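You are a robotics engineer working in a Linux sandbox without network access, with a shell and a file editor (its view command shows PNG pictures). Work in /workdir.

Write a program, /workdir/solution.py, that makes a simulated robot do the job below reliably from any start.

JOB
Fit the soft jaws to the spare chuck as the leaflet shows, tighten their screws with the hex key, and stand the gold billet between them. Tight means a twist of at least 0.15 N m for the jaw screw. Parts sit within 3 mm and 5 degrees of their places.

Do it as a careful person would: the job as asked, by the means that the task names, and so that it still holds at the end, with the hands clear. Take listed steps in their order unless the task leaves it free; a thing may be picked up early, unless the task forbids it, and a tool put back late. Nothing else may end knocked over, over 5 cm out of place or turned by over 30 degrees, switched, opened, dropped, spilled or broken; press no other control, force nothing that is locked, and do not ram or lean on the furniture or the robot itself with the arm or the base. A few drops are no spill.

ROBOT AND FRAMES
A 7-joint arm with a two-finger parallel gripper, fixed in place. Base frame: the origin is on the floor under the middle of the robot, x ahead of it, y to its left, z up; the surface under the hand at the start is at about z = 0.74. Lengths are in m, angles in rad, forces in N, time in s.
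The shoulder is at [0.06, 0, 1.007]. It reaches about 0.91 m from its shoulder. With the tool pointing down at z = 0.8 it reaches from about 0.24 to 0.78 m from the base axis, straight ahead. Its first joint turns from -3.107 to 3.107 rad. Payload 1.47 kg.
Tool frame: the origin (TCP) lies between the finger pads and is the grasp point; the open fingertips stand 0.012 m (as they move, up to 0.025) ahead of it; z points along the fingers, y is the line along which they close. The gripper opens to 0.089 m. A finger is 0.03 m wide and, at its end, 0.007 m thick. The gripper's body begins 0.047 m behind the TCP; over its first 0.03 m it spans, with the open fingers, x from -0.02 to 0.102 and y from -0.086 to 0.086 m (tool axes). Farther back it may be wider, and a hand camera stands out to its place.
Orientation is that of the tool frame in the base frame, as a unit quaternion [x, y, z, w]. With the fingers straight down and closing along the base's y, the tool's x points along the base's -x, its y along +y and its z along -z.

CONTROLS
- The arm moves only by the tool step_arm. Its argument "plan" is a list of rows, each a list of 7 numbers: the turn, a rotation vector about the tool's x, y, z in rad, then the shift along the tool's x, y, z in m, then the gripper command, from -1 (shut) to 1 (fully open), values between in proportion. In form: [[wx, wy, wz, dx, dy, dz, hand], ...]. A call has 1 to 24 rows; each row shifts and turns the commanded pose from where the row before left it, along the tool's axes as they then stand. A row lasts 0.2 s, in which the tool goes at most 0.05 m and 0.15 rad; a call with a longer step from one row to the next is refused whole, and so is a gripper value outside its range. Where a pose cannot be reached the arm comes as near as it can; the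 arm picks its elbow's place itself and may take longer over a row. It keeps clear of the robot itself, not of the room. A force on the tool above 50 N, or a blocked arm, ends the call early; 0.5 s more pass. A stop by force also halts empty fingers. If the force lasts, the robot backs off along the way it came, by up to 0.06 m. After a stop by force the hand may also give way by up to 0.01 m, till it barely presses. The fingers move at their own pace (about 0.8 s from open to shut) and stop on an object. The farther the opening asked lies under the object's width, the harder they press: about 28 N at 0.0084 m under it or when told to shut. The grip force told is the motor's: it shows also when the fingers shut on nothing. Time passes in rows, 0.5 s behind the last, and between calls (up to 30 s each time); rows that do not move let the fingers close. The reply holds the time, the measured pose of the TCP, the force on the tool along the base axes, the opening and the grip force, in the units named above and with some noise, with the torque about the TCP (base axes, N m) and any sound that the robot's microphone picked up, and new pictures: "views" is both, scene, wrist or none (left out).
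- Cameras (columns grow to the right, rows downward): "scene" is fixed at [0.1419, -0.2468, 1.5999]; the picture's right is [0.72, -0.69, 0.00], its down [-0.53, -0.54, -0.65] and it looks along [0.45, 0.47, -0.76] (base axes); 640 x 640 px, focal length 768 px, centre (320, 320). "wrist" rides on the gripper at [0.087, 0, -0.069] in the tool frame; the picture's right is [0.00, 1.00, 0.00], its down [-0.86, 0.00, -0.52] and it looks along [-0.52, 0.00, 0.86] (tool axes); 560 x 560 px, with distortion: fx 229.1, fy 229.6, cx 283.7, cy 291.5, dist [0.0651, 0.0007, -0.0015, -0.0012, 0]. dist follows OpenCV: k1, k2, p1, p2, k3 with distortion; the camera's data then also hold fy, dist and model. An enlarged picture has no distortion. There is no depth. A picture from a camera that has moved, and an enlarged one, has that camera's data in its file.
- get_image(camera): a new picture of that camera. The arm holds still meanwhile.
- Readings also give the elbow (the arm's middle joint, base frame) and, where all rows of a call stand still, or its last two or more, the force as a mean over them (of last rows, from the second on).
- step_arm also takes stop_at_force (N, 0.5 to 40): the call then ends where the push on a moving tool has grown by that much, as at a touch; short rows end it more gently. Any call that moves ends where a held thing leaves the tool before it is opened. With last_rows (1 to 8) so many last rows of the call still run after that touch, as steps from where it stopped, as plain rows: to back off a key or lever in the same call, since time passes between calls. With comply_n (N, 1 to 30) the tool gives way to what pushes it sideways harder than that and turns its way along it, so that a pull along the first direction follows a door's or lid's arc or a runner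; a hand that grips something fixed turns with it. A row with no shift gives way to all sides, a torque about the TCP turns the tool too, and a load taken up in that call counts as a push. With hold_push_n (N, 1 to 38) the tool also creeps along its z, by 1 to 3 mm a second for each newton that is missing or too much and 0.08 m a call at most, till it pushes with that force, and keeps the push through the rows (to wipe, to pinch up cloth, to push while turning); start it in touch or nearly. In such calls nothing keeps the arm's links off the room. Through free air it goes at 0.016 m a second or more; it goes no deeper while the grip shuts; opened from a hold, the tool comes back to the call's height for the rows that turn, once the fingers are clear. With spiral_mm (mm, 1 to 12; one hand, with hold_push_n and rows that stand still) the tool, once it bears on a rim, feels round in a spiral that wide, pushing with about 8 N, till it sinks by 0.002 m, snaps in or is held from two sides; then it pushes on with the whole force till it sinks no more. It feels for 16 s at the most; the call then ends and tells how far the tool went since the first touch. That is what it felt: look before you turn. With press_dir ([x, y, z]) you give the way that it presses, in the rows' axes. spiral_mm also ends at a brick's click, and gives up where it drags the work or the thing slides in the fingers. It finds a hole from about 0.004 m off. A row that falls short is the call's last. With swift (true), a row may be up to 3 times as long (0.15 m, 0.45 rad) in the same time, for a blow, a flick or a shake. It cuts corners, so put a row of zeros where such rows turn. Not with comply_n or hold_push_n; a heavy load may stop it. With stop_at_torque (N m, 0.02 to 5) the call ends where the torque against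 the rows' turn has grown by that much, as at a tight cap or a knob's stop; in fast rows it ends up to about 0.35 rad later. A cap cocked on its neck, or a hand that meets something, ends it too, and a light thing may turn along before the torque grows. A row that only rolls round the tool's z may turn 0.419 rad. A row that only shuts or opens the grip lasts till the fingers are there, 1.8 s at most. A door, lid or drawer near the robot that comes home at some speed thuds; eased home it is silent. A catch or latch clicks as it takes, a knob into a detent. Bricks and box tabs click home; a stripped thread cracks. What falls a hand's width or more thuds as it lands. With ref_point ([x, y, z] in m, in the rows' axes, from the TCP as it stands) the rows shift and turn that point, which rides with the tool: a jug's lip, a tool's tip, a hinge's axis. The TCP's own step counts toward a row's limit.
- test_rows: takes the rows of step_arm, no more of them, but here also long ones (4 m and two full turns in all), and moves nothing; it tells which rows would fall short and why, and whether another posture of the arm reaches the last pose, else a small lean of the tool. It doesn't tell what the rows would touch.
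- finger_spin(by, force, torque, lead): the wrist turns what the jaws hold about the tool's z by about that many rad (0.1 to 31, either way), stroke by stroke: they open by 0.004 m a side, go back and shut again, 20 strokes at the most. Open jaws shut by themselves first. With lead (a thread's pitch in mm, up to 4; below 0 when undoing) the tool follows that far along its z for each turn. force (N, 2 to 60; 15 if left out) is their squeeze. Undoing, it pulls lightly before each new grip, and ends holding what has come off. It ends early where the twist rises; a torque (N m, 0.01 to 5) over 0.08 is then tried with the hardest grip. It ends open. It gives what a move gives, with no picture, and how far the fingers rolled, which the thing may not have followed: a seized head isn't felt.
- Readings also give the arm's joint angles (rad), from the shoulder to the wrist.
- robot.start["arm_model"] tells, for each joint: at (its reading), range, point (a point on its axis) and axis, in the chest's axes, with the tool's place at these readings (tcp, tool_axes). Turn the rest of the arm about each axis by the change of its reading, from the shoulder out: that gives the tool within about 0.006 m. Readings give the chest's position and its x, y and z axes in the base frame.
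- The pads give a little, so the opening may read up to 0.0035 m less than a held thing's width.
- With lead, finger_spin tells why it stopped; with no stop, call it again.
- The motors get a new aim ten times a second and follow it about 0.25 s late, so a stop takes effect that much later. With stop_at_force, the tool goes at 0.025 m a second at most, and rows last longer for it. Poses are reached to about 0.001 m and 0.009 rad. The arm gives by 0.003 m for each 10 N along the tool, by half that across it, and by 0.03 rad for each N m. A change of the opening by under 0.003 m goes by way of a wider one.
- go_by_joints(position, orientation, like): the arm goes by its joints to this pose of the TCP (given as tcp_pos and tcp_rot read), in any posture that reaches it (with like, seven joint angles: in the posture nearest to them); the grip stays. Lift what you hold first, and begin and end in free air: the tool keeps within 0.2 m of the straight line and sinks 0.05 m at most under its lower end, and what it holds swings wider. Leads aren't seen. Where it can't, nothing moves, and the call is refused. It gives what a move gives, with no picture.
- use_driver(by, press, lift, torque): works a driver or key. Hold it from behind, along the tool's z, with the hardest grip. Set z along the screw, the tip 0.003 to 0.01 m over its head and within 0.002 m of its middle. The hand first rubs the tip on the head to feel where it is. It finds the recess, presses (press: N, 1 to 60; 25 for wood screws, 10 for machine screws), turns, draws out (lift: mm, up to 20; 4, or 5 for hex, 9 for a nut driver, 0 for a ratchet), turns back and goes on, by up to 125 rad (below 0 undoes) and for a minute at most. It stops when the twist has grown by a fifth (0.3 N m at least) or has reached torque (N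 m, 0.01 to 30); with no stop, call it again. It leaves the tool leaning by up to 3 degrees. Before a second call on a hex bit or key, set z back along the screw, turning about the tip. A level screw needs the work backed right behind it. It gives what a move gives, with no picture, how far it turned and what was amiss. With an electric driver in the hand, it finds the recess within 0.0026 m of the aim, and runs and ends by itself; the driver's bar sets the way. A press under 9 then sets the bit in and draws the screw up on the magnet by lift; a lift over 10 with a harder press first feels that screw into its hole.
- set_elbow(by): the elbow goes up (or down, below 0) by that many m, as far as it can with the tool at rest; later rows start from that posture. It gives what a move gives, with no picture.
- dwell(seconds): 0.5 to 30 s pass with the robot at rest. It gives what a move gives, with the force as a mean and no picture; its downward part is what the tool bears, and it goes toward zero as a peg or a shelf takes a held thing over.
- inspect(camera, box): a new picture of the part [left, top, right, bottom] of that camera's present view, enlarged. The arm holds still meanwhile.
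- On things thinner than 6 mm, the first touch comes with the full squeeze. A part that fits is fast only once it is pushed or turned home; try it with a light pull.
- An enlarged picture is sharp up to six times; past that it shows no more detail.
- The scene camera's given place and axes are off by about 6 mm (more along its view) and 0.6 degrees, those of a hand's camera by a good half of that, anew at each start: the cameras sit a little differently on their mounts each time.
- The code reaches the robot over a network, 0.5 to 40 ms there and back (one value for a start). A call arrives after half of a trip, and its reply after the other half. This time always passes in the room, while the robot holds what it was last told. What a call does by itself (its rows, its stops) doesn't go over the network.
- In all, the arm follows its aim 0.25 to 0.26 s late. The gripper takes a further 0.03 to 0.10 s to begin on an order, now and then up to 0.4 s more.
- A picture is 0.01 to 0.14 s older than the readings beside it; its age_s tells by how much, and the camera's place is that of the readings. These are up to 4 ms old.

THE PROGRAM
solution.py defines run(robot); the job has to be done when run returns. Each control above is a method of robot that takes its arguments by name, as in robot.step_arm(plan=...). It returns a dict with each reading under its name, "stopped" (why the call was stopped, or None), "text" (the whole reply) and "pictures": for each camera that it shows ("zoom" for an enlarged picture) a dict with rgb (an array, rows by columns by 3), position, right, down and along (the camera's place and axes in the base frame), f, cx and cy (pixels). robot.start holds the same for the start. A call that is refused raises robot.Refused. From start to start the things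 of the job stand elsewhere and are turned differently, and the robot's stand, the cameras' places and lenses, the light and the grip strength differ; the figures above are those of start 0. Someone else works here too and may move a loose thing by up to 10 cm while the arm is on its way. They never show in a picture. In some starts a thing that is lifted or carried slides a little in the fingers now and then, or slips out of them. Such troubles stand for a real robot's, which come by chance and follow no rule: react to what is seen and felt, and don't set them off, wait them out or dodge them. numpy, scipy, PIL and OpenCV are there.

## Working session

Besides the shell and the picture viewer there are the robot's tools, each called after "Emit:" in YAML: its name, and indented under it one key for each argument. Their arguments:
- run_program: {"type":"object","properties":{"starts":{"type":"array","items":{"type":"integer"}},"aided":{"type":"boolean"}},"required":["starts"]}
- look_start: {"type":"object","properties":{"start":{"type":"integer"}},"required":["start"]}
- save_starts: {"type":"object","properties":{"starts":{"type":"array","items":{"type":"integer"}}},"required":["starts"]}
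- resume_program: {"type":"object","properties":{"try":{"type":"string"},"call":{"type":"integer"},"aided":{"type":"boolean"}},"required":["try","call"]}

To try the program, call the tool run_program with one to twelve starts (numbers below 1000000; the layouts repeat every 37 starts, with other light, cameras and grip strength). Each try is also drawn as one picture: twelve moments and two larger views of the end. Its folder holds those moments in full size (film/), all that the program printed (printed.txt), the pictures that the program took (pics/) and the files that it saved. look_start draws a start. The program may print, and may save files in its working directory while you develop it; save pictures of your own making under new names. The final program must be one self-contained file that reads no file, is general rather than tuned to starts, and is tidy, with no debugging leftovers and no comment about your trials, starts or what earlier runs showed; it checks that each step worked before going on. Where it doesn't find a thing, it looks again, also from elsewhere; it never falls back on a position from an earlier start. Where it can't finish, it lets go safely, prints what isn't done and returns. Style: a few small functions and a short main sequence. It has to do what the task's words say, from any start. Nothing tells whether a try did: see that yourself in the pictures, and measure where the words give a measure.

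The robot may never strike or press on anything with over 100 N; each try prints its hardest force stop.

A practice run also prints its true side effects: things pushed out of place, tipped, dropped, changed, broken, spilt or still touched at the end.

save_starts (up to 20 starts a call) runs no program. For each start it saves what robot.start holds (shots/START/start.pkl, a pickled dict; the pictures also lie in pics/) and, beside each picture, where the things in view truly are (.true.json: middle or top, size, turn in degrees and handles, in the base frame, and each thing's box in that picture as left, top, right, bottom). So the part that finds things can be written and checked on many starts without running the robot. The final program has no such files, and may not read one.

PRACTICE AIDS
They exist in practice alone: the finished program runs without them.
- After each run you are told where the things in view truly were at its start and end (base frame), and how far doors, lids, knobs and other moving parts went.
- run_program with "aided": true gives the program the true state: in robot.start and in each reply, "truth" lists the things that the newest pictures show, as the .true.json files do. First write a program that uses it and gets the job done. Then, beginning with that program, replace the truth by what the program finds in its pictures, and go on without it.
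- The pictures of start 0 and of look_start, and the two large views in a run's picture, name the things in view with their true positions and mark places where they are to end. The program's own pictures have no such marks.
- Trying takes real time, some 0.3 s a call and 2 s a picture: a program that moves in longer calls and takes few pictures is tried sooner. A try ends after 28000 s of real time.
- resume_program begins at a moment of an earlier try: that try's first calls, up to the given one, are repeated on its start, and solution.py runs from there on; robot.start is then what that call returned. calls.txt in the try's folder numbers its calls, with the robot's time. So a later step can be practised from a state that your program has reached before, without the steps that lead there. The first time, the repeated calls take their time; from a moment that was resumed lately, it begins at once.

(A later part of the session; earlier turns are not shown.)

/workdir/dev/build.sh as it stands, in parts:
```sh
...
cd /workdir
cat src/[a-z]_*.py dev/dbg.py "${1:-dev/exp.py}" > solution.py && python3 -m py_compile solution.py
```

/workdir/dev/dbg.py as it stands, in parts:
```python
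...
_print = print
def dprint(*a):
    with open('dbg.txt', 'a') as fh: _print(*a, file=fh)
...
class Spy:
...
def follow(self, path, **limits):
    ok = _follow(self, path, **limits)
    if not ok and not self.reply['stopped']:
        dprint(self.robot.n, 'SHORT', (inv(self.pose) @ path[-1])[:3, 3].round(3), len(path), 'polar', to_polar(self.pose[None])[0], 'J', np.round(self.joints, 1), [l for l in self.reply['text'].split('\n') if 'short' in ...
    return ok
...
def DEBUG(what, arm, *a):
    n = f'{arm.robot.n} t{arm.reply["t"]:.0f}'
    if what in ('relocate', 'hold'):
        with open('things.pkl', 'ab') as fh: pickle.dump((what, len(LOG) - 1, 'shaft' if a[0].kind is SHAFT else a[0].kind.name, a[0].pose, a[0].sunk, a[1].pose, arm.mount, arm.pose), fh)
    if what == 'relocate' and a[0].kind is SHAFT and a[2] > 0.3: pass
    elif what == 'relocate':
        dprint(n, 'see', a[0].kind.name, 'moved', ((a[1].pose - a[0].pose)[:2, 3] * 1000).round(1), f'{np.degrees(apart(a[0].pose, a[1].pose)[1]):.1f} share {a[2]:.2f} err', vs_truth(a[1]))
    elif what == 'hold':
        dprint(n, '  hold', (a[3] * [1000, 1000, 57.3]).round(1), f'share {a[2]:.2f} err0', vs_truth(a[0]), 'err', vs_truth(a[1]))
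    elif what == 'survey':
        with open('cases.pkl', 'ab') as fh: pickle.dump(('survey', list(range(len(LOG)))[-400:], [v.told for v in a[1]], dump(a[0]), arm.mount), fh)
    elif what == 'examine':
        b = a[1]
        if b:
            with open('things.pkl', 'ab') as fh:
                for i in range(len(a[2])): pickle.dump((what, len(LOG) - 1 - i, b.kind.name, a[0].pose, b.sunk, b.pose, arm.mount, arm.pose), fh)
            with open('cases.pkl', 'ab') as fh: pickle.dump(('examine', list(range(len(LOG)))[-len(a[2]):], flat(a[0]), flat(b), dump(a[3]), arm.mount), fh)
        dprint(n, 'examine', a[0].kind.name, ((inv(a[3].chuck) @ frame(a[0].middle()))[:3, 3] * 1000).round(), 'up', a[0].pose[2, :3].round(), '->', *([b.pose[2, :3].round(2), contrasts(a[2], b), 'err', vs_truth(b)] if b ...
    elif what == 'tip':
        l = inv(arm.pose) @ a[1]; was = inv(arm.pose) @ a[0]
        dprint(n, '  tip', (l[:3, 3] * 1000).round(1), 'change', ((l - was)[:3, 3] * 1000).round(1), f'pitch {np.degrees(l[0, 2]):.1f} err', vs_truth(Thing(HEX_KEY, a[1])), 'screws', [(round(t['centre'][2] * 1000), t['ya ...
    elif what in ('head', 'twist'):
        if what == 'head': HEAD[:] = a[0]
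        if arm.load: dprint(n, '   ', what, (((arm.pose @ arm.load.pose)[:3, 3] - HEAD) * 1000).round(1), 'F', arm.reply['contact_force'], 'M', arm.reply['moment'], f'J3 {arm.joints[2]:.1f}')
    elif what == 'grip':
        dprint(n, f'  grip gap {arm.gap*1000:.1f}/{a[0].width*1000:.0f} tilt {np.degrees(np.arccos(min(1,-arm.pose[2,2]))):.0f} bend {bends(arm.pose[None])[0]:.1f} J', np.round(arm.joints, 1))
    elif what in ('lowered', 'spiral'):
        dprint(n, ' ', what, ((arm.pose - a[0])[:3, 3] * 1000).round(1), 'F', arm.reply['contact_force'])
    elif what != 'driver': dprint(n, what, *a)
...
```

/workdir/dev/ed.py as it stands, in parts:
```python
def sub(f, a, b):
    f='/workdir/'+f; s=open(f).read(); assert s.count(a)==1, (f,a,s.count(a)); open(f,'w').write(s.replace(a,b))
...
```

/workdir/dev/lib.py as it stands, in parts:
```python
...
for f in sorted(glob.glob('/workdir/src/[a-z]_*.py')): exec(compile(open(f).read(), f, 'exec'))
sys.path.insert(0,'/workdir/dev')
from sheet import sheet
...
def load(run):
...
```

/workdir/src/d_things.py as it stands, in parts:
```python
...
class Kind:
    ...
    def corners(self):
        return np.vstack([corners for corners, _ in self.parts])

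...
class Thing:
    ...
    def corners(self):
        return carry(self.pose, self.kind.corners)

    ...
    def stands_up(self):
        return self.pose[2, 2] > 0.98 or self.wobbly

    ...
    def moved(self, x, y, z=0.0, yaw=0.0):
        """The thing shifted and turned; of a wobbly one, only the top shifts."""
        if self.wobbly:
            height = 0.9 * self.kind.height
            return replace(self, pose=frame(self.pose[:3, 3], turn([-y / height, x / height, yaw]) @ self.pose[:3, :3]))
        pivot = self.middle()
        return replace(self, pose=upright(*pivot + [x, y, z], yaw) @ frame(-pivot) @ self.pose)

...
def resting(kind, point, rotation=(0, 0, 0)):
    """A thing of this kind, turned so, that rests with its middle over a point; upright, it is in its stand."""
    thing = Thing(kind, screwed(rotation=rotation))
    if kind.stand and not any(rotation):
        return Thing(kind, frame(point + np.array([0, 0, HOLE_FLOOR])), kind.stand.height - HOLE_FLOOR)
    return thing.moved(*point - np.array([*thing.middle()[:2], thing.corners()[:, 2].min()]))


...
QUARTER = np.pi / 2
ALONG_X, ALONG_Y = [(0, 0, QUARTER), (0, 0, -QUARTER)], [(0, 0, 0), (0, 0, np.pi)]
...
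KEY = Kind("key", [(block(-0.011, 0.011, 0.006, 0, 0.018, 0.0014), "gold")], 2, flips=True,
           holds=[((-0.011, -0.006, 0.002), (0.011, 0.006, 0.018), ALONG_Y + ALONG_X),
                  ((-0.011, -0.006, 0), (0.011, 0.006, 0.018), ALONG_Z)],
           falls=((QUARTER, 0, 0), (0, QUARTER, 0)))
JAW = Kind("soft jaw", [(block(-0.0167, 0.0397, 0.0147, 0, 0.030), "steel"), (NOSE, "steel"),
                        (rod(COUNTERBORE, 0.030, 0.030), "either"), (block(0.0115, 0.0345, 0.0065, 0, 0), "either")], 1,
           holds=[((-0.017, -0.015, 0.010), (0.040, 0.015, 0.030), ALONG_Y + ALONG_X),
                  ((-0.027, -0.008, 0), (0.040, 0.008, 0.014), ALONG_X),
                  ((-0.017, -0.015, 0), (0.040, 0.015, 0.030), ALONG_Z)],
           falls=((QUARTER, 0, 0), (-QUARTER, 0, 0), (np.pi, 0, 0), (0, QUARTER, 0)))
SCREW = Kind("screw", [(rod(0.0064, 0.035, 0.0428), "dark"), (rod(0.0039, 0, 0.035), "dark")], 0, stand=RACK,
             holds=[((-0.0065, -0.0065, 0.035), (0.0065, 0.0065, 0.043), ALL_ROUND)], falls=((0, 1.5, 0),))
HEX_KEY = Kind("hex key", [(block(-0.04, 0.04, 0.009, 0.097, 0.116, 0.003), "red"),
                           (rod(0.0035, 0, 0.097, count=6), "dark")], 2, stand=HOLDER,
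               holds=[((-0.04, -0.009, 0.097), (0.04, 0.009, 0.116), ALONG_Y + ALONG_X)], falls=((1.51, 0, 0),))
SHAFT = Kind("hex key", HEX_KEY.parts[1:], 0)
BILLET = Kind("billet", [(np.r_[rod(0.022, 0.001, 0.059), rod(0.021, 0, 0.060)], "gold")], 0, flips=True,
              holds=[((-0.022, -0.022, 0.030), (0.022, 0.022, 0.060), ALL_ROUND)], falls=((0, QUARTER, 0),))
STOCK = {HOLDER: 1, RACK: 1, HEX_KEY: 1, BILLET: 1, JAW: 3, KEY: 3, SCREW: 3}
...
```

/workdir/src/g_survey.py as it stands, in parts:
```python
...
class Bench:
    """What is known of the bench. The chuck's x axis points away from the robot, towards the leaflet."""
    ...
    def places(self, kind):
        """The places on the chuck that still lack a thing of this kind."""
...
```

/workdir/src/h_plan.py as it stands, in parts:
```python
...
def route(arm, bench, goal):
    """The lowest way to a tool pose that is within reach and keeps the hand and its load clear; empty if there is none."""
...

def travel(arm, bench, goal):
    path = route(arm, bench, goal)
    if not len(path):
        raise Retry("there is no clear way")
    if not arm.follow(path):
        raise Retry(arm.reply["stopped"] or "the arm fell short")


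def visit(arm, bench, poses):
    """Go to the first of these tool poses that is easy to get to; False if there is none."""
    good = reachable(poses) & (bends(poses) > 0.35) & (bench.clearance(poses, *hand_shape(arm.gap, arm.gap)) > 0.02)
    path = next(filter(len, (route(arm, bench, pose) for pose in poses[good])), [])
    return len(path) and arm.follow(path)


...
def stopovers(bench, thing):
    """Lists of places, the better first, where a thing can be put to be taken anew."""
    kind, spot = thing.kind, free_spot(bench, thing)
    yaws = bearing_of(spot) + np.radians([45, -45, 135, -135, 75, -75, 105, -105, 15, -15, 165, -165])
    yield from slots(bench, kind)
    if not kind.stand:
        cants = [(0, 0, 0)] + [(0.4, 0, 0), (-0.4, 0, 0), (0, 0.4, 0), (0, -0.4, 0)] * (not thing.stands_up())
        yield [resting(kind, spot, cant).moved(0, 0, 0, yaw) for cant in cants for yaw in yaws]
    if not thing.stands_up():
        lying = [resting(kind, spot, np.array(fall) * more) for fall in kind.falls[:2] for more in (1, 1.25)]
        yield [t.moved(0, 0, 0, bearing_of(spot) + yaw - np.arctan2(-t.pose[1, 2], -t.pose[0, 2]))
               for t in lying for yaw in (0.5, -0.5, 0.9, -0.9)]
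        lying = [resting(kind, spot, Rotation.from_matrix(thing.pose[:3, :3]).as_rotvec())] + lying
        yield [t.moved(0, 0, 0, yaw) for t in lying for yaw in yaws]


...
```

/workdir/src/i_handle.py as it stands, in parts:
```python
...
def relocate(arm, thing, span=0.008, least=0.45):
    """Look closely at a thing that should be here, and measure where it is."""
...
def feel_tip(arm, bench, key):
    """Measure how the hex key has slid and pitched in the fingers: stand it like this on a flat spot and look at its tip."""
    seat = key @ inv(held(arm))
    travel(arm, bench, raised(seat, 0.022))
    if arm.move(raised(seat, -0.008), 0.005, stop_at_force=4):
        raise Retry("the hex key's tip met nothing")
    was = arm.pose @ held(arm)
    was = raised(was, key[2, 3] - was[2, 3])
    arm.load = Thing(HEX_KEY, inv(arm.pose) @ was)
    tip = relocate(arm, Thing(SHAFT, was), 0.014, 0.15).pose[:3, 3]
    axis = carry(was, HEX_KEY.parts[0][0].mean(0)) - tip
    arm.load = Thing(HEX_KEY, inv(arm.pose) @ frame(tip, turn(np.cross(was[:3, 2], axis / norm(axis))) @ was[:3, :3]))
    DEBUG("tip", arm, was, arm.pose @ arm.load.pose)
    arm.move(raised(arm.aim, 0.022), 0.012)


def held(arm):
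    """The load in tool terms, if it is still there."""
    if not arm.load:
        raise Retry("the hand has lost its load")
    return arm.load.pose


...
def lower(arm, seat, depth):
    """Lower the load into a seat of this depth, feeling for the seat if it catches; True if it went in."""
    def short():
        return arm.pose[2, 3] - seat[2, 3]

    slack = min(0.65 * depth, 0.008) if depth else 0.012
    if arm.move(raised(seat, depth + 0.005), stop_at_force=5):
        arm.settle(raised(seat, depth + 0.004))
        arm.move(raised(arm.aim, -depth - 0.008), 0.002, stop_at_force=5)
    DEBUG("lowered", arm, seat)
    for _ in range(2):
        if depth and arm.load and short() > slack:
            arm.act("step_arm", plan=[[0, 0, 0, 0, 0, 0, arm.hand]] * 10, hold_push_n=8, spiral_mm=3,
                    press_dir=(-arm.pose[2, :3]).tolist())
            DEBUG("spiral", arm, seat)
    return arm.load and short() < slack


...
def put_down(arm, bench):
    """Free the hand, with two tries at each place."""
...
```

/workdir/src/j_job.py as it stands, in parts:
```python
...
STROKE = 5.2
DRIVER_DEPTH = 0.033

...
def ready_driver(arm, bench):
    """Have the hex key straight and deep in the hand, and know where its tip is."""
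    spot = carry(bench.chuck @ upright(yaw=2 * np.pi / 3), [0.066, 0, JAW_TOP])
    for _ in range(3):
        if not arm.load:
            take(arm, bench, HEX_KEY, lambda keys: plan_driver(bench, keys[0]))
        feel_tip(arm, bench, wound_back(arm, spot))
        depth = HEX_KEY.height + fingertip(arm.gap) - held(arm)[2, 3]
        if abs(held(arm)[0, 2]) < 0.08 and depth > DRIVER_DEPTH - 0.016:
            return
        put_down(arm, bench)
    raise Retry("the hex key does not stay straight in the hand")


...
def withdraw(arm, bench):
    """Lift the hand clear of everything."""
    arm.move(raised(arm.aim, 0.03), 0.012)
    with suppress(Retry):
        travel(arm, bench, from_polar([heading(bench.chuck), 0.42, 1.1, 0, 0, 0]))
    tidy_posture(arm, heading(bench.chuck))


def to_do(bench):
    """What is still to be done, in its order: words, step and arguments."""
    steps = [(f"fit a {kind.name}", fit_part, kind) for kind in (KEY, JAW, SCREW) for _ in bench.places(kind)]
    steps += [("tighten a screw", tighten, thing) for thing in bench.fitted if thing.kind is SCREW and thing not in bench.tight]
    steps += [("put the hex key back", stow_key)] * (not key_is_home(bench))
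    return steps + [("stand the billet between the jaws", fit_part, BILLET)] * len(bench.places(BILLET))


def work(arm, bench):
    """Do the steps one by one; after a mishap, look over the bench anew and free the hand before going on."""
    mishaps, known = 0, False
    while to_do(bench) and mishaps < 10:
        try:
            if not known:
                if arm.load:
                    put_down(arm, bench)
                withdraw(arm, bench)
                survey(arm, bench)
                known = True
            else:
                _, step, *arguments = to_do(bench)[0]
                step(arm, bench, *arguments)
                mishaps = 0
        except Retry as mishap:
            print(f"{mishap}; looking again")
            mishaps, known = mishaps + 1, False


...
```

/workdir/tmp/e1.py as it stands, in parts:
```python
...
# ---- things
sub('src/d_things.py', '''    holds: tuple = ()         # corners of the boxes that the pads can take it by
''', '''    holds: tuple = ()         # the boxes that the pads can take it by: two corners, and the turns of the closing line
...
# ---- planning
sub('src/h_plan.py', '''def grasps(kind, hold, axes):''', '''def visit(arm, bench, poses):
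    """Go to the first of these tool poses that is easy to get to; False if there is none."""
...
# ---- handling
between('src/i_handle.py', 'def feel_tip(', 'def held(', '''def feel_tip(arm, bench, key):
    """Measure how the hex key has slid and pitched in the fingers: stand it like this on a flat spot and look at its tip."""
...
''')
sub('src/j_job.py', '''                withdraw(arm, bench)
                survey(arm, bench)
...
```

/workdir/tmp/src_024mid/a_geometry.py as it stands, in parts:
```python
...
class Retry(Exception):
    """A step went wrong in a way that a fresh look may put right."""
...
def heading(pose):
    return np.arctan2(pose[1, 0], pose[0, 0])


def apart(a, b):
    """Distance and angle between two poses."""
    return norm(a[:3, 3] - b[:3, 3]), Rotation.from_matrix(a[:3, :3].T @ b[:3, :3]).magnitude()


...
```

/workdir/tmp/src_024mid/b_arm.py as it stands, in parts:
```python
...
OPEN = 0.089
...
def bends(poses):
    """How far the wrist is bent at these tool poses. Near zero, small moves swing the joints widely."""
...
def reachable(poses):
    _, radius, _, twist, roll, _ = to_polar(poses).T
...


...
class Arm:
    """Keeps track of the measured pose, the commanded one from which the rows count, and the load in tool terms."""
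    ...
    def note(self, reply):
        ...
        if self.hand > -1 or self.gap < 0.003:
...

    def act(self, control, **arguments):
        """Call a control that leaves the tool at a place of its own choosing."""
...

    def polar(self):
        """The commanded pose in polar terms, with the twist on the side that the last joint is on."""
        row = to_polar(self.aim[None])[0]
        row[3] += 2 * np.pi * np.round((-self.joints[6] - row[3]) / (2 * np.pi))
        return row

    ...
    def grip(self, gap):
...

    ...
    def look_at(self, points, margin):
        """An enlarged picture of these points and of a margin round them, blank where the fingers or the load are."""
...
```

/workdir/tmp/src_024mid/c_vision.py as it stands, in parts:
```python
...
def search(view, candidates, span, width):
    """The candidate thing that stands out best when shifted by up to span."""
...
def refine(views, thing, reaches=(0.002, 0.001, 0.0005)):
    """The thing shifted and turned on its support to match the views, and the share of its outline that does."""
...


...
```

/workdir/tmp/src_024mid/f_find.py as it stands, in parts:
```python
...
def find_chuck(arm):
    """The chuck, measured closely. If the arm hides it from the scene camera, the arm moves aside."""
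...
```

```bash
cd /workdir && cat > tmp/e2.py <<'EOF'
import sys; sys.path.insert(0,'/workdir/dev')
from ed import *
sub('src/d_things.py', '''               holds=[((-0.04, -0.009, 0.097), (0.04, 0.009, 0.116), ALONG_Y + ALONG_X)], falls=((1.51, 0, 0),))''',
'''               holds=[((-0.04, -0.009, 0.097), (0.04, 0.009, 0.116), ALONG_Y + ALONG_X),
                      ((-0.0033, -0.003, 0.060), (0.0033, 0.003, 0.085), ALONG_X)], falls=((1.51, 0, 0), (0, QUARTER, 0)))''')
sub('src/h_plan.py', "lying = [resting(kind, spot, np.array(fall) * more) for fall in kind.falls[:2] for more in (1, 1.25)]",
    "lying = [resting(kind, spot, np.array(kind.falls[0]) * more) for more in (1, -1, 1.25, -1.25)]")
sub('src/h_plan.py', '''def travel(arm, bench, goal):
    path = route''', '''def travel(arm, bench, goal):
    arm.lift_elbow()
    path = route''')
sub('src/h_plan.py', '''    good = reachable(poses) & (bends(poses) > 0.35)''', '''    arm.lift_elbow()
    good = reachable(poses) & (bends(poses) > 0.35)''')
sub('src/b_arm.py', '''    def polar(self):''', '''    def lift_elbow(self):
        """Bring the elbow back up if it has wandered to the side."""
        if abs(self.joints[2]) > 0.7:
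            self.act("set_elbow", by=0.3)

    def polar(self):''')
sub('src/i_handle.py', '''    tip = relocate(arm, Thing(SHAFT, was), 0.014, 0.15).pose[:3, 3]
''', '''    shaft, along = Thing(SHAFT, was), np.cross(arm.pose[:3, 1], [0, 0, 1])
    view = arm.look_at(shaft.corners()[:6], 0.025)
    found = search(view, [shaft.moved(*along * shift) for shift in np.arange(-0.014, 0.0141, 0.001)], 0.001, 0.001)
    DEBUG("relocate", arm, shaft, refine([view], found)[0], refine([view], found)[1])
    tip = refine([view], found)[0].pose[:3, 3]
''')
sub('src/i_handle.py', '''    for _ in range(2):
        if depth and arm.load and short() > slack:
            arm.act("step_arm", plan=[[0, 0, 0, 0, 0, 0, arm.hand]] * 10, hold_push_n=8, spiral_mm=3,''', '''    for width in (3, 6):
        if depth and arm.load and short() > slack:
            arm.act("step_arm", plan=[[0, 0, 0, 0, 0, 0, arm.hand]] * 10, hold_push_n=8, spiral_mm=width,''')
sub('src/j_job.py', 'DRIVER_DEPTH = 0.033', 'DRIVER_DEPTH = 0.038\nPATIENCE = 10')
sub('src/j_job.py', 'depth > DRIVER_DEPTH - 0.016:', 'depth > 0.018:')
sub('src/j_job.py', 'mishaps < 10', 'mishaps < PATIENCE')
sub('dev/dbg.py', "a[0].kind is SHAFT and a[2] > 0.3", "a[0].kind is SHAFT and a[2] > 0.1")
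EOF
python3 tmp/e2.py; cat > dev/inject.py <<'EOF'
# drop injection (practice only)
PATIENCE = 5
DROPS = {KEY: 2, JAW: 2, SCREW: 2, HEX_KEY: 2, BILLET: 1}
RNG = None; FULL = False
_travel = travel
def travel(arm, bench, goal):
    if arm.load and DROPS[arm.load.kind] > 0 and apart(goal, arm.pose)[0] > 0.1 and RNG.random() < (0.7 if arm.load.kind in (HEX_KEY, BILLET) else 0.55):
        kind = arm.load.kind; DROPS[kind] -= 1
        path = route(arm, bench, goal)
        if len(path):
            k = int(RNG.integers(0, len(path))); first = max(0, k - 18)
            if first: arm.follow(path[:first])
            rows = []
            for i, pose in enumerate(path[first:k + 4], first):
                step, arm.aim = inv(arm.aim) @ pose, pose
                rows.append([*Rotation.from_matrix(step[:3, :3]).as_rotvec().tolist(), *step[:3, 3].tolist(), -1.0 if i < k - 1 else min(1.0, 2 * (arm.gap + 0.006) / OPEN - 1)])
            arm.hand = rows[-1][-1]; arm.act('step_arm', plan=rows)
            dprint(arm.robot.n, 'INJECT', kind.name, k, len(path), ((inv(bench.chuck) @ path[k])[:3, 3] * 1000).round())
            raise Retry('dropped')
    _travel(arm, bench, goal)
_tighten = tighten
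def tighten(arm, bench, screw):
    if FULL and not bench.tight: return _tighten(arm, bench, screw)
    ready_driver(arm, bench)
    if DROPS[HEX_KEY] and len(bench.tight) < 2: put_down(arm, bench)
    bench.tight.append(screw)
_twist = twist_screw
def twist_screw(arm, angle, step, torque):
    ok = _twist(arm, angle, step, torque)
    if ok:
        tip = (arm.pose @ arm.load.pose)[:3, 3]; out = []
        for i in range(30):
            arm.note(arm.robot.step_arm(plan=[[*(-0.02 * arm.aim[2, :3]).tolist(), 0, 0, 0, -1], [0, 0, 0, 0, 0, 0, -1], [0, 0, 0, 0, 0, 0, -1]], ref_point=held(arm)[:3, 3].tolist()))
            m = arm.reply['moment'][2]
            T = min([t for t in arm.robot._r.inspect(camera='wrist', box=[200, 150, 360, 310])['truth'] if t['name'] == 'jaw screw'], key=lambda t: norm(t['centre'][:2] - tip[:2]))
            out.append((round(np.degrees(heading(arm.pose))), m, T['yaw']))
            if abs(m) > 0.9: break
        dprint('PROBE', out, T); arm.aim = arm.pose
    return ok
def run(robot):
    global RNG, FULL
    seed = int(robot.start['pictures']['scene']['rgb'].sum()); RNG = np.random.default_rng(seed); FULL = PROBE
    try:
        arm = Arm(Spy(robot)); bench = Bench(find_chuck(arm))
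        while to_do(bench):
            work(arm, bench)
            if to_do(bench):
                words, step, *args = to_do(bench)[0]; print('FAILED', words)
                if arm.load: arm.grip(OPEN)
                if step is fit_part:
                    if args[0] is JAW: break
                    place = bench.places(args[0])[0]; bench.fitted.append(place); bench.tight.append(place)
                    bench.loose = [t for t in bench.loose if t.kind is not args[0] or t.stands_up()]
                else:
                    bench.tight += bench.fitted; STOCK[HEX_KEY] = 0; bench.loose = [t for t in bench.loose if t.kind is not HEX_KEY]
                    globals()['key_is_home'] = lambda bench: True
        withdraw(arm, bench)
    except Exception as e:
        import traceback
        dprint(traceback.format_exc()); _print('CRASH', repr(e), traceback.extract_tb(e.__traceback__)[-1][1:3])
_print2 = print
def print(*a): dprint('>>', *a) if 'FAILED' not in a else _print2(*a)
PROBE = True
EOF
dev/build.sh dev/inject.py
```

```text
(no output)
```

Emit:
run_program:
  starts: [17,3,4,5]
  aided: true

```text
start 17: the program ran to its end; ended at 5511 s after 1954 calls; force stops 0; side effects: none; picture: runs/028_start17/film.png
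truly, at the start (base frame, m): brass drive key middle [0.465, 0.398, 0.749], turned 8.0 degrees; soft jaw middle [0.601, 0.466, 0.755], turned -17.0 degrees; brass drive key middle [0.582, 0.556, 0.749], turned 2.0 degrees; soft jaw middle [0.672, 0.547, 0.755], turned 4.0 degrees; brass drive key middle [0.414, 0.545, 0.749], turned 43.0 degrees; soft jaw middle [0.621, 0.648, 0.755], turned -10.0 degrees; anodized setting billet middle [0.64, 0.058, 0.77], turned -85.0 degrees; jaw screw middle [0.501, 0.071, 0.767], turned -93.0 degrees; jaw screw middle [0.499, 0.025, 0.767], turned -93.0 degrees; jaw screw middle [0.497, -0.021, 0.767], turned -93.0 degrees; screw rack middle [0.499, 0.025, 0.754], turned -93.0 degrees
truly, at the end (base frame, m): soft jaw middle [0.567, 0.23, 0.835], turned -119.0 degrees; soft jaw middle [0.637, 0.27, 0.835], turned 1.0 degrees; soft jaw middle [0.567, 0.311, 0.835], turned 119.0 degrees; anodized setting billet middle [0.591, 0.271, 0.864], turned -53.0 degrees; jaw screw middle [0.57, 0.305, 0.84], turned -61.0 degrees; jaw screw middle [0.57, 0.236, 0.84], turned -53.0 degrees; jaw screw middle [0.57, 0.239, 0.88], turned 55.0 degrees; screw rack middle [0.509, 0.023, 0.754], turned -91.0 degrees; key holder middle [0.553, -0.14, 0.76], turned -98.0 degrees; red-handled hex key middle [0.233, -0.07, 0.749], turned -85.0 degrees
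FAILED fit a screw
FAILED fit a screw
FAILED tighten a screw

start 3: the program ran to its end; ended at 2398 s after 1136 calls; force stops 0; side effects: none; picture: runs/028_start3/film.png
truly, at the start (base frame, m): brass drive key middle [0.504, 0.186, 0.749], turned -40.0 degrees; soft jaw middle [0.735, 0.214, 0.755], turned 10.0 degrees; brass drive key middle [0.466, 0.228, 0.749], turned -1.0 degrees; soft jaw middle [0.718, 0.323, 0.755], turned 11.0 degrees; brass drive key middle [0.652, 0.284, 0.749], turned 29.0 degrees; soft jaw middle [0.641, 0.405, 0.755], turned -179.0 degrees; anodized setting billet middle [0.726, -0.112, 0.77], turned 40.0 degrees; jaw screw middle [0.494, -0.105, 0.767], turned -62.0 degrees; jaw screw middle [0.515, -0.145, 0.767], turned -62.0 degrees; jaw screw middle [0.537, -0.186, 0.767], turned -62.0 degrees
truly, at the end (base frame, m): soft jaw middle [0.687, 0.07, 0.835], turned 0.0 degrees; soft jaw middle [0.616, 0.111, 0.835], turned 120.0 degrees; soft jaw middle [0.616, 0.03, 0.835], turned -120.0 degrees; anodized setting billet middle [0.641, 0.071, 0.864], turned 95.0 degrees; jaw screw middle [0.667, -0.107, 0.745], turned -125.0 degrees; jaw screw middle [0.626, -0.092, 0.745], turned -94.0 degrees; jaw screw middle [0.62, 0.036, 0.84], turned -45.0 degrees; screw rack middle [0.514, -0.145, 0.754], turned -63.0 degrees
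FAILED fit a screw
FAILED fit a screw
FAILED tighten a screw

start 4: the program ran to its end; ended at 2358 s after 1305 calls; force stops 0; side effects: none; picture: runs/028_start4/film.png
truly, at the start (base frame, m): brass drive key middle [0.447, 0.225, 0.749], turned -35.0 degrees; soft jaw middle [0.667, 0.331, 0.755], turned 17.0 degrees; brass drive key middle [0.477, 0.331, 0.749], turned -13.0 degrees; soft jaw middle [0.684, 0.407, 0.755], turned -23.0 degrees; brass drive key middle [0.602, 0.463, 0.749], turned 39.0 degrees; soft jaw middle [0.612, 0.522, 0.755], turned 149.0 degrees; anodized setting billet middle [0.719, -0.041, 0.77], turned -103.0 degrees; jaw screw middle [0.495, 0.092, 0.767], turned -72.0 degrees; jaw screw middle [0.509, 0.048, 0.767], turned -72.0 degrees; jaw screw middle [0.523, 0.004, 0.767], turned -72.0 degrees; screw rack middle [0.509, 0.048, 0.754], turned -72.0 degrees
truly, at the end (base frame, m): soft jaw middle [0.617, 0.131, 0.835], turned -119.0 degrees; soft jaw middle [0.687, 0.171, 0.835], turned -3.0 degrees; soft jaw middle [0.617, 0.21, 0.835], turned 119.0 degrees; anodized setting billet middle [0.668, 0.118, 0.836], turned -72.0 degrees; jaw screw middle [0.62, 0.136, 0.84], turned -56.0 degrees; jaw screw middle [0.62, 0.205, 0.832], turned -49.0 degrees; jaw screw middle [0.68, 0.17, 0.84], turned 81.0 degrees; screw rack middle [0.507, 0.047, 0.754], turned -73.0 degrees; red-handled hex key middle [0.721, -0.172, 0.804], turned 96.0 degrees
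FAILED stand the billet between the jaws

start 5: the program ran to its end; ended at 973 s after 437 calls; force stops 1, the hardest at 50 N; side effects: none; picture: runs/028_start5/film.png
truly, at the start (base frame, m): brass drive key middle [0.362, -0.387, 0.749], turned 25.0 degrees; soft jaw middle [0.375, -0.644, 0.755], turned -121.0 degrees; brass drive key middle [0.496, -0.546, 0.749], turned -101.0 degrees; soft jaw middle [0.462, -0.628, 0.755], turned 95.0 degrees; brass drive key middle [0.438, -0.432, 0.749], turned -49.0 degrees; soft jaw middle [0.516, -0.638, 0.755], turned -95.0 degrees; anodized setting billet middle [0.037, -0.642, 0.77], turned 140.0 degrees; jaw screw middle [0.121, -0.384, 0.767], turned 171.0 degrees; jaw screw middle [0.076, -0.377, 0.767], turned 171.0 degrees; jaw screw middle [0.031, -0.37, 0.767], turned 171.0 degrees; red-handled hex key middle [-0.093, -0.66, 0.804], turned -172.0 degrees; key holder middle [-0.093, -0.66, 0.76], turned -172.0 degrees; screw rack middle [0.076, -0.377, 0.754], turned 171.0 degrees
truly, at the end (base frame, m): soft jaw middle [0.525, -0.531, 0.755], turned -83.0 degrees; brass drive key middle [0.22, -0.603, 0.821], turned -90.0 degrees; soft jaw middle [0.18, -0.516, 0.835], turned 150.0 degrees; brass drive key middle [0.275, -0.509, 0.821], turned -150.0 degrees; soft jaw middle [0.524, -0.644, 0.755], turned -110.0 degrees; anodized setting billet middle [0.037, -0.642, 0.77], turned 140.0 degrees; jaw screw middle [0.121, -0.384, 0.767], turned 171.0 degrees; jaw screw middle [0.076, -0.377, 0.767], turned 171.0 degrees; jaw screw middle [0.031, -0.37, 0.767], turned 171.0 degrees; screw rack middle [0.076, -0.377, 0.754], turned 171.0 degrees; red-handled hex key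 middle [-0.093, -0.66, 0.804], turned -172.0 degrees; key holder middle [-0.093, -0.66, 0.76], turned -172.0 degrees
FAILED fit a soft jaw
```

```bash
cd /workdir; grep -h PROBE runs/028_*/dbg.txt | cut -c1-900; cat > dev/lg2 <<'EOF'
#!/bin/bash
/workdir/dev/lg $1 ${2:-0} ${3:-99999} 200 | grep -v "  lowered\|twist\|  head\|PROBE\|  tip\|went" | grep -v " see .*share \(0.[6-9]\|1\)" | sed 's/; looking again//; s/  */ /g; s/ bend.*//; s/examine/ex/; s/\[ /[/g; s/\. / /g; s/\.\]/]/g' | cut -c1-${4:-150}
EOF
chmod +x dev/lg2; dev/lg2 028_start5;  dev/lg2 028_start3 300 | head -70
```

```text
PROBE [(124, 0.17, -17.0), (123, 0.33, -18.0), (122, 0.37, -19.0), (121, 0.36, -20.0), (120, 0.38, -21.0), (119, 0.41, -22.0), (117, 0.42, -23.0), (116, 0.46, -24.0), (115, 0.46, -26.0), (114, 0.52, -26.0), (113, 0.5, -28.0), (112, 0.54, -29.0), (111, 0.54, -30.0), (110, 0.58, -31.0), (108, 0.6, -32.0), (107, 0.63, -33.0), (106, 0.65, -34.0), (105, 0.63, -35.0), (104, 0.68, -36.0), (103, 0.72, -37.0), (102, 0.71, -38.0), (100, 0.73, -40.0), (99, 0.79, -41.0), (98, 0.75, -42.0), (97, 0.8, -43.0), (96, 0.76, -44.0), (95, 0.83, -45.0), (94, 0.85, -46.0), (93, 0.88, -47.0), (91, 0.93, -49.0)] {'name': 'jaw screw', 'centre': [0.62, 0.205, 0.832], 'size': [0.013, 0.013, 0.043], 'yaw': -49.0, 'tilt': 0, 'foot_top_z': [0.811, 0.854]}
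25 t=39.4 set_elbow] {'out of reach, approached as far as the arm can': 'row 1'} p [0.1312, -0.4835, 0.9414] gap 0.0887
44 t91 see key moved [-4 -8] 9.2 share 0.00 err [78.1 30 -0.2 7.1]
>> the key is not where it should be
63 t=127.3 set_elbow] {'out of reach, approached as far as the arm can': 'row 1'} p [0.2366, -0.3865, 0.8376] gap 0.0216
66 t134 ex key [-71 135 -57] up [0 0 1] -> [0 0 1] [0.92 1 ] err [0 -1.4 -0.2 0.3]
68 t=143.2 set_elbow] {'out of reach, approached as far as the arm can': 'row 1'} p [0.4453, -0.3709, 0.8536] gap 0.0216
76 t152 grip gap 12.0/12 tilt 0
78 t=155.2 set_elbow] {'out of reach, approached as far as the arm can': 'row 1'} p [0.4966, -0.5466, 0.8221] gap 0.012
85 t166 spiral [-0.5 0.5 -0.1] F [0.2, 0.0, 1.8]
91 t=173.2 set_elbow] {'out of reach, approached as far as the arm can': 'row 1'} p [0.2201, -0.6036, 0.8947] gap 0.0217
100 t185 grip gap 12.2/12 tilt 0
102 t=187.9 set_elbow] {'out of reach, approached as far as the arm can': 'row 1'} p [0.3621, -0.3872, 0.8211] gap 0.0122
111 t200 spiral [-0.5 0.6 -0.2] F [-0.6, 0.2, 0.7]
117 t=206.2 set_elbow] {'out of reach, approached as far as the arm can': 'row 1'} p [0.1649, -0.5085, 0.8941] gap 0.022
130 t221 grip gap 12.0/12 tilt 0
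132 t=225.1 {'heard': 'thud'} p [0.3279, -0.4892, 0.8754] gap 0.0182
132 INJECT key 3 17 [-61 126 69]
>> dropped
134 t=227.1 set_elbow] {'out of reach, approached as far as the arm can': 'row 1'} p [0.3284, -0.4893, 0.9049] gap 0.0182
153 t=263.6 set_elbow] {'out of reach, approached as far as the arm can': 'row 1'} p [0.2345, -0.3893, 0.8361] gap 0.0182
156 t270 ex key [-70 132 -57] up [0 0 1] -> [0 0 1] [0.92 1 ] err [0.5 -0.7 -0.2 0.8]
158 t=276.6 set_elbow] {'out of reach, approached as far as the arm can': 'row 1'} p [0.442, -0.374, 0.8565] gap 0.0219
170 t291 grip gap 12.1/12 tilt 0
172 t=294.5 {'heard': 'thud'} p [0.314, -0.495, 0.8742] gap 0.0182
172 INJECT key 5 17 [-54 111 70]
>> dropped
174 t=296.6 set_elbow] {'out of reach, approached as far as the arm can': 'row 1'} p [0.3141, -0.4949, 0.904] gap 0.0182
193 t=333.8 set_elbow] {'out of reach, approached as far as the arm can': 'row 1'} p [0.2236, -0.3913, 0.8391] gap 0.0182
196 t340 ex key [-64 118 -57] up [0 0 1] -> [0 0 1] [0.89 1 ] err [0.7 -0 -0.2 0.2]
198 t=347.6 set_elbow] {'out of reach, approached as far as the arm can': 'row 1'} p [0.4297, -0.3807, 0.854] gap 0.032
210 SHORT [-0.01 -0 0.01] 1 polar [-1.03 0.55 0.78 1.63 -0 0 ]
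215 t=367.6 the force on the tool passed its limit at 50 N (the readings are from after the stop) p [0.3465, -0.4734, 0.7761] gap 0.0377
218 t370 grip gap 22.0/22 tilt 0
220 t=373.3 set_elbow] {'out of reach, approached as far as the arm can': 'row 1'} p [0.3465, -0.4739, 0.8226] gap 0.022
233 t394 spiral [-1.4 1.1 0.7] F [-0.1, -1.1, 1.1]
239 t=399.4 set_elbow] {'out of reach, approached as far as the arm can': 'row 1'} p [0.2777, -0.514, 0.8967] gap 0.0399
252 t415 grip gap 30.0/30 tilt 0
254 INJECT soft jaw 9 12 [45 14 73]
>> dropped
256 t=421.8 set_elbow] {'out of reach, approached as far as the arm can': 'row 1'} p [0.2203, -0.5884, 0.9088] gap 0.0354
277 t485 ex soft jaw [189 135 -51] up [0 0 1] -> [0 0 1] [0.94 0.96] err [0.8 -1 -0.2 0 ]
279 t=504.2 set_elbow] {'out of reach, approached as far as the arm can': 'row 1'} p [0.4105, -0.6078, 0.8602] gap 0.0396
287 t513 grip gap 30.2/30 tilt 10
300 t545 spiral [0.4 1.7 -0.3] F [-0.4, -3.8, 5.3]
306 SHORT [0.01 0 -0.01] 12 polar [-1.18 0.77 0.81 -0.04 -0.02 -0.34]
>> the arm fell short
331 t594 grip gap 29.7/30 tilt 20
333 t=599.2 {'heard': 'thud'} p [0.2709, -0.5116, 0.8813] gap 0.0355
333 INJECT soft jaw 11 15 [7 63 76]
>> dropped
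356 t667 ex soft jaw [-9 306 -51] up [0 1 0] -> [0 1 0] [0.98 0.88] err [0.7 0.7 -0.5 0 ]
357 t=684.6 set_elbow] {'out of reach, approached as far as the arm can': 'row 1'} p [0.5976, -0.4189, 0.8596] gap 0.0355
364 t698 ex soft jaw [104 303 -51] up [0 0 1] -> [0 0 1] [0.94 0.85] err [0.8 0.3 -0.2 -0.5]
366 t=731.2 set_elbow] {'out of reach, approached as far as the arm can': 'row 1'} p [0.547, -0.5143, 0.8585] gap 0.077
371 t=739.8 the arm was blocked (forearm on something outside) p [0.5263, -0.5346, 0.8072] gap 0.077
>> the fingers met something on the way to the soft jaw
373 t=743.0 set_elbow] {'out of reach, approached as far as the arm can': 'row 1'} p [0.5256, -0.5348, 0.8348] gap 0.077
394 t808 ex soft jaw [-9 306 -51] up [0 1 0] -> [0 1 0] [0.98 0.88] err [0.6 0.3 -0.5 -0.1]
396 t=839.8 set_elbow] {'out of reach, approached as far as the arm can': 'row 1'} p [0.5982, -0.4209, 0.8587] gap 0.077
402 t=851.1 the arm was blocked (forearm on something outside) p [0.5308, -0.5331, 0.8023] gap 0.077
>> the fingers met something on the way to the soft jaw
404 t=855.0 set_elbow] {'out of reach, approached as far as the arm can': 'row 1'} p [0.529, -0.5351, 0.8312] gap 0.077
425 t920 ex soft jaw [-9 306 -51] up [0 1 0] -> [0 1 0] [0.98 0.88] err [0.8 0.2 -0.5 0.2]
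427 t=952.2 set_elbow] {'out of reach, approached as far as the arm can': 'row 1'} p [0.5989, -0.4195, 0.8583] gap 0.077
433 t=963.4 the arm was blocked (forearm on something outside) p [0.5268, -0.5341, 0.8014] gap 0.077
>> the fingers met something on the way to the soft jaw
>> FAILED fit a soft jaw
435 t=966.6 set_elbow] {'out of reach, approached as far as the arm can': 'row 1'} p [0.526, -0.5349, 0.8289] gap 0.077
301 t481 grip gap 13.2/13 tilt 0
303 t=483.3 set_elbow] {'out of reach, approached as far as the arm can': 'row 1'} p [0.4931, -0.1041, 0.8535] gap 0.0132
304 t=485.4 {'out of reach, approached as far as the arm can': 'row 7 (row 7: joint 6 at its end (1 is at the shoulder); short by 0.005 m and 0.0 rad)
304 SHORT [0.07 -0.08 -0 ] 11 polar [-0.02 0.55 0.92 0.04 0 0 ]
>> the arm fell short
305 t=486.5 set_elbow] {'out of reach, approached as far as the arm can': 'row 1'} p [0.6131, -0.0125, 0.9236] gap 0.0132
309 t=490.8 set_elbow] {'out of reach, approached as far as the arm can': 'row 1'} p [0.5367, -0.1878, 0.8609] gap 0.0132
328 t=508.2 set_elbow] {'out of reach, approached as far as the arm can': 'row 1'} p [0.5362, -0.186, 0.8888] gap 0.0234
352 t546 grip gap 13.1/13 tilt 0
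354 t=550.5 {'heard': 'thud'} p [0.6801, 0.0718, 0.924] gap 0.0187
354 INJECT screw 8 12 [19 -67 119]
>> dropped
376 t596 ex screw [50 -152 -59] up [-1 0 0] -> [-0.99 -0 -0.14] [0.69 0.86] err [0.8 1.5 -4.2 0 ]
377 t=608.4 set_elbow] {'out of reach, approached as far as the arm can': 'row 1'} p [0.6804, -0.018, 0.9024] gap 0.0187
385 t625 ex screw [-81 -247 -59] up [-1 0 0] -> [-0.98 -0 0.17] [0.26 0.62] err [-100.5 -68.1 22.8 0 ]
393 t654 ex screw [-105 -256 -39] up [0 0 1] -> [-0.58 0 -0.81] [0.19 0.72] err [-90.6 -99.2 -4.3 0 ]
401 t681 ex screw [28 12 7] up [-1 0 0] -> [-0.64 0 0.77] [0.62 0.8 ] err [18.2 57.9 -50.8 0 ]
409 t708 ex screw [-5 -91 63] up [-1 0 0] -> [-0.85 -0 -0.53] [0.65 0.48] err [4.5 -46 46.5 0 ]
420 t=739.4 set_elbow] {'out of reach, approached as far as the arm can': 'row 1'} p [0.3249, 0.4893, 1.0614] gap 0.0187
433 t790 ex screw [50 -152 -59] up [-1 0 0] -> [-0.99 -0 -0.15] [0.68 0.89] err [0.7 1.3 -3.8 0 ]
>> the fingers met something on the way to the screw
460 t866 ex screw [7 -146 -59] up [-1 0 0] -> [-1 0 0.07] [0.73 0.75] err [1.6 1.3 0.2 0 ]
461 t=875.6 set_elbow] {'out of reach, approached as far as the arm can': 'row 1'} p [0.5236, -0.0042, 0.8381] gap 0.0228
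466 t=884.0 set_elbow] {'out of reach, approached as far as the arm can': 'row 1'} p [0.4836, -0.2841, 0.8499] gap 0.0228
470 t892 ex screw [-81 -247 -59] up [-1 0 0] -> [-0.68 -0 0.73] [0 0.7] err [-103.3 -63.7 51.4 0 ]
477 t916 ex screw [-12 -161 -39] up [0 0 1] -> [-0.99 0 0.13] [0.77 0.77] err [2.4 0.3 -5.3 0 ]
484 t937 ex screw [-2 29 7] up [-1 0 0] -> [-0.58 0 0.82] [0.53 0.44] err [24.3 63.4 -63.1 0 ]
485 t=947.4 set_elbow] {'out of reach, approached as far as the arm can': 'row 1'} p [0.5802, 0.2175, 0.917] gap 0.0228
493 t965 ex screw [-5 -91 64] up [-1 0 0] -> [-0.24 -0 0.97] [0.52 0.22] err [-1 -46.2 25.2 0 ]
504 t=993.7 set_elbow] {'out of reach, approached as far as the arm can': 'row 1'} p [0.3293, 0.49, 1.0674] gap 0.0228
508 t=999.1 set_elbow] {'out of reach, approached as far as the arm can': 'row 1'} p [0.5857, 0.3473, 1.0221] gap 0.0228
517 t1044 ex screw [9 -144 -59] up [-1 0 0] -> [-1 -0 0.06] [0.79 0.79] err [0.6 0.9 -1.7 0 ]
521 t=1059.9 set_elbow] {'out of reach, approached as far as the arm can': 'row 1'} p [0.6238, -0.0325, 0.9164] gap 0.0228
525 t1068 ex screw [-2 29 7] up [-1 0 0] -> [-0.65 -0 0.76] [0.63 0.46] err [21.2 27.9 -21.8 0 ]
526 t=1077.3 set_elbow] {'out of reach, approached as far as the arm can': 'row 1'} p [0.5803, 0.2191, 0.917] gap 0.0228
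534 t1096 ex screw [-81 -247 -59] up [-1 0 0] -> [-0.16 0 0.99] [0.37 0.66] err [-77.4 -111.7 -30.9 0 ]
542 t1121 ex screw [-104 -256 -39] up [0 0 1] -> [-1 0 -0.03] [0.25 0.72] err [-93.6 -84.3 24.1 0 ]
543 t=1130.7 set_elbow] {'out of reach, approached as far as the arm can': 'row 1'} p [0.55, -0.0528, 0.8715] gap 0.0228
551 t1148 ex screw [6 7 27] up [-1 0 0] -> [-0.76 -0 0.65] [0.44 0.55] err [20.2 30.4 -33.2 0 ]
>> there is no way to take the screw
>> FAILED fit a screw
564 t=1195.7 set_elbow] {'out of reach, approached as far as the arm can': 'row 1'} p [0.6275, -0.2108, 1.0613] gap 0.0228
571 t=1215.2 set_elbow] {'out of reach, approached as far as the arm can': 'row 1'} p [0.5975, -0.196, 0.8507] gap 0.0228
574 t1221 ex screw [8 -145 -59] up [-1 0 0] -> [-1 0 0.07] [0.7 0.67] err [1.5 1.1 0.2 0 ]
575 t=1230.6 set_elbow] {'out of reach, approached as far as the arm can': 'row 1'} p [0.5257, -0.0052, 0.8355] gap 0.0228
582 t1245 ex screw [49 -153 -59] up [-1 0 0] -> [-0.99 0 -0.13] [0.71 0.88] err [0.7 1.2 -3.4 0 ]
>> there is no way to take the screw
584 t=1278.2 set_elbow] {'out of reach, approached as far as the arm can': 'row 1'} p [0.6794, -0.0167, 0.931] gap 0.0228
604 t1319 ex screw [7 -145 -59] up [-1 0 0] -> [-1 0 0.07] [0.65 0.67] err [1.9 1.2 0.2 0 ]
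605 t=1328.9 set_elbow] {'out of reach, approached as far as the arm can': 'row 1'} p [0.5241, -0.0027, 0.8364] gap 0.0228
612 t1343 ex screw [49 -153 -59] up [-1 0 0] -> [-0.99 -0 -0.14] [0.69 0.87] err [0.8 1 -3.5 0 ]
>> there is no way to take the screw
614 t=1375.0 set_elbow] {'out of reach, approached as far as the arm can': 'row 1'} p [0.6799, -0.0175, 0.9316] gap 0.0228
634 t1413 ex screw [7 -146 -59] up [-1 0 0] -> [-0.99 0 0.12] [0.71 0.68] err [2.6 1.1 -1.4 0 ]
641 t1436 ex screw [51 -153 -59] up [-1 0 0] -> [-1 0 -0.04] [0.7 0.88] err [0.6 1.2 -3.9 0 ]
>> there is no way to take the screw
643 t=1468.8 set_elbow] {'out of reach, approached as far as the arm can': 'row 1'} p [0.6799, -0.0178, 0.9318] gap 0.0228
663 t1509 ex screw [7 -145 -59] up [-1 0 0] -> [-0.98 -0 0.17] [0.77 0.85] err [3 3 -2.9 0 ]
675 t1546 grip gap 6.1/13 tilt 35
>> the fingers did not close on the screw
678 t=1550.2 set_elbow] {'out of reach, approached as far as the arm can': 'row 1'} p [0.6296, -0.0858, 0.8004] gap 0.0227
698 t1589 ex screw [8 -146 -59] up [-1 0 0] -> [-0.99 -0 0.14] [0.84 0.8 ] err [3.1 1.6 -3 0 ]
700 t=1621.7 set_elbow] {'out of reach, approached as far as the arm can': 'row 1'} p [0.5242, -0.0044, 0.837] gap 0.0227
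708 t=1634.3 the held thing left the tool p [0.6282, -0.086, 0.7743] gap 0.0001
708 t1634 grip gap 0.1/13 tilt 37
>> the fingers did not close on the screw
>> FAILED fit a screw
711 t=1638.9 set_elbow] {'out of reach, approached as far as the arm can': 'row 1'} p [0.6291, -0.0866, 0.8046] gap 0.0228
743 t1681 grip gap 17.7/18 tilt 0
745 t=1688.2 {'heard': 'thud'} p [0.6065, 0.1272, 0.9753] gap 0.0234
```

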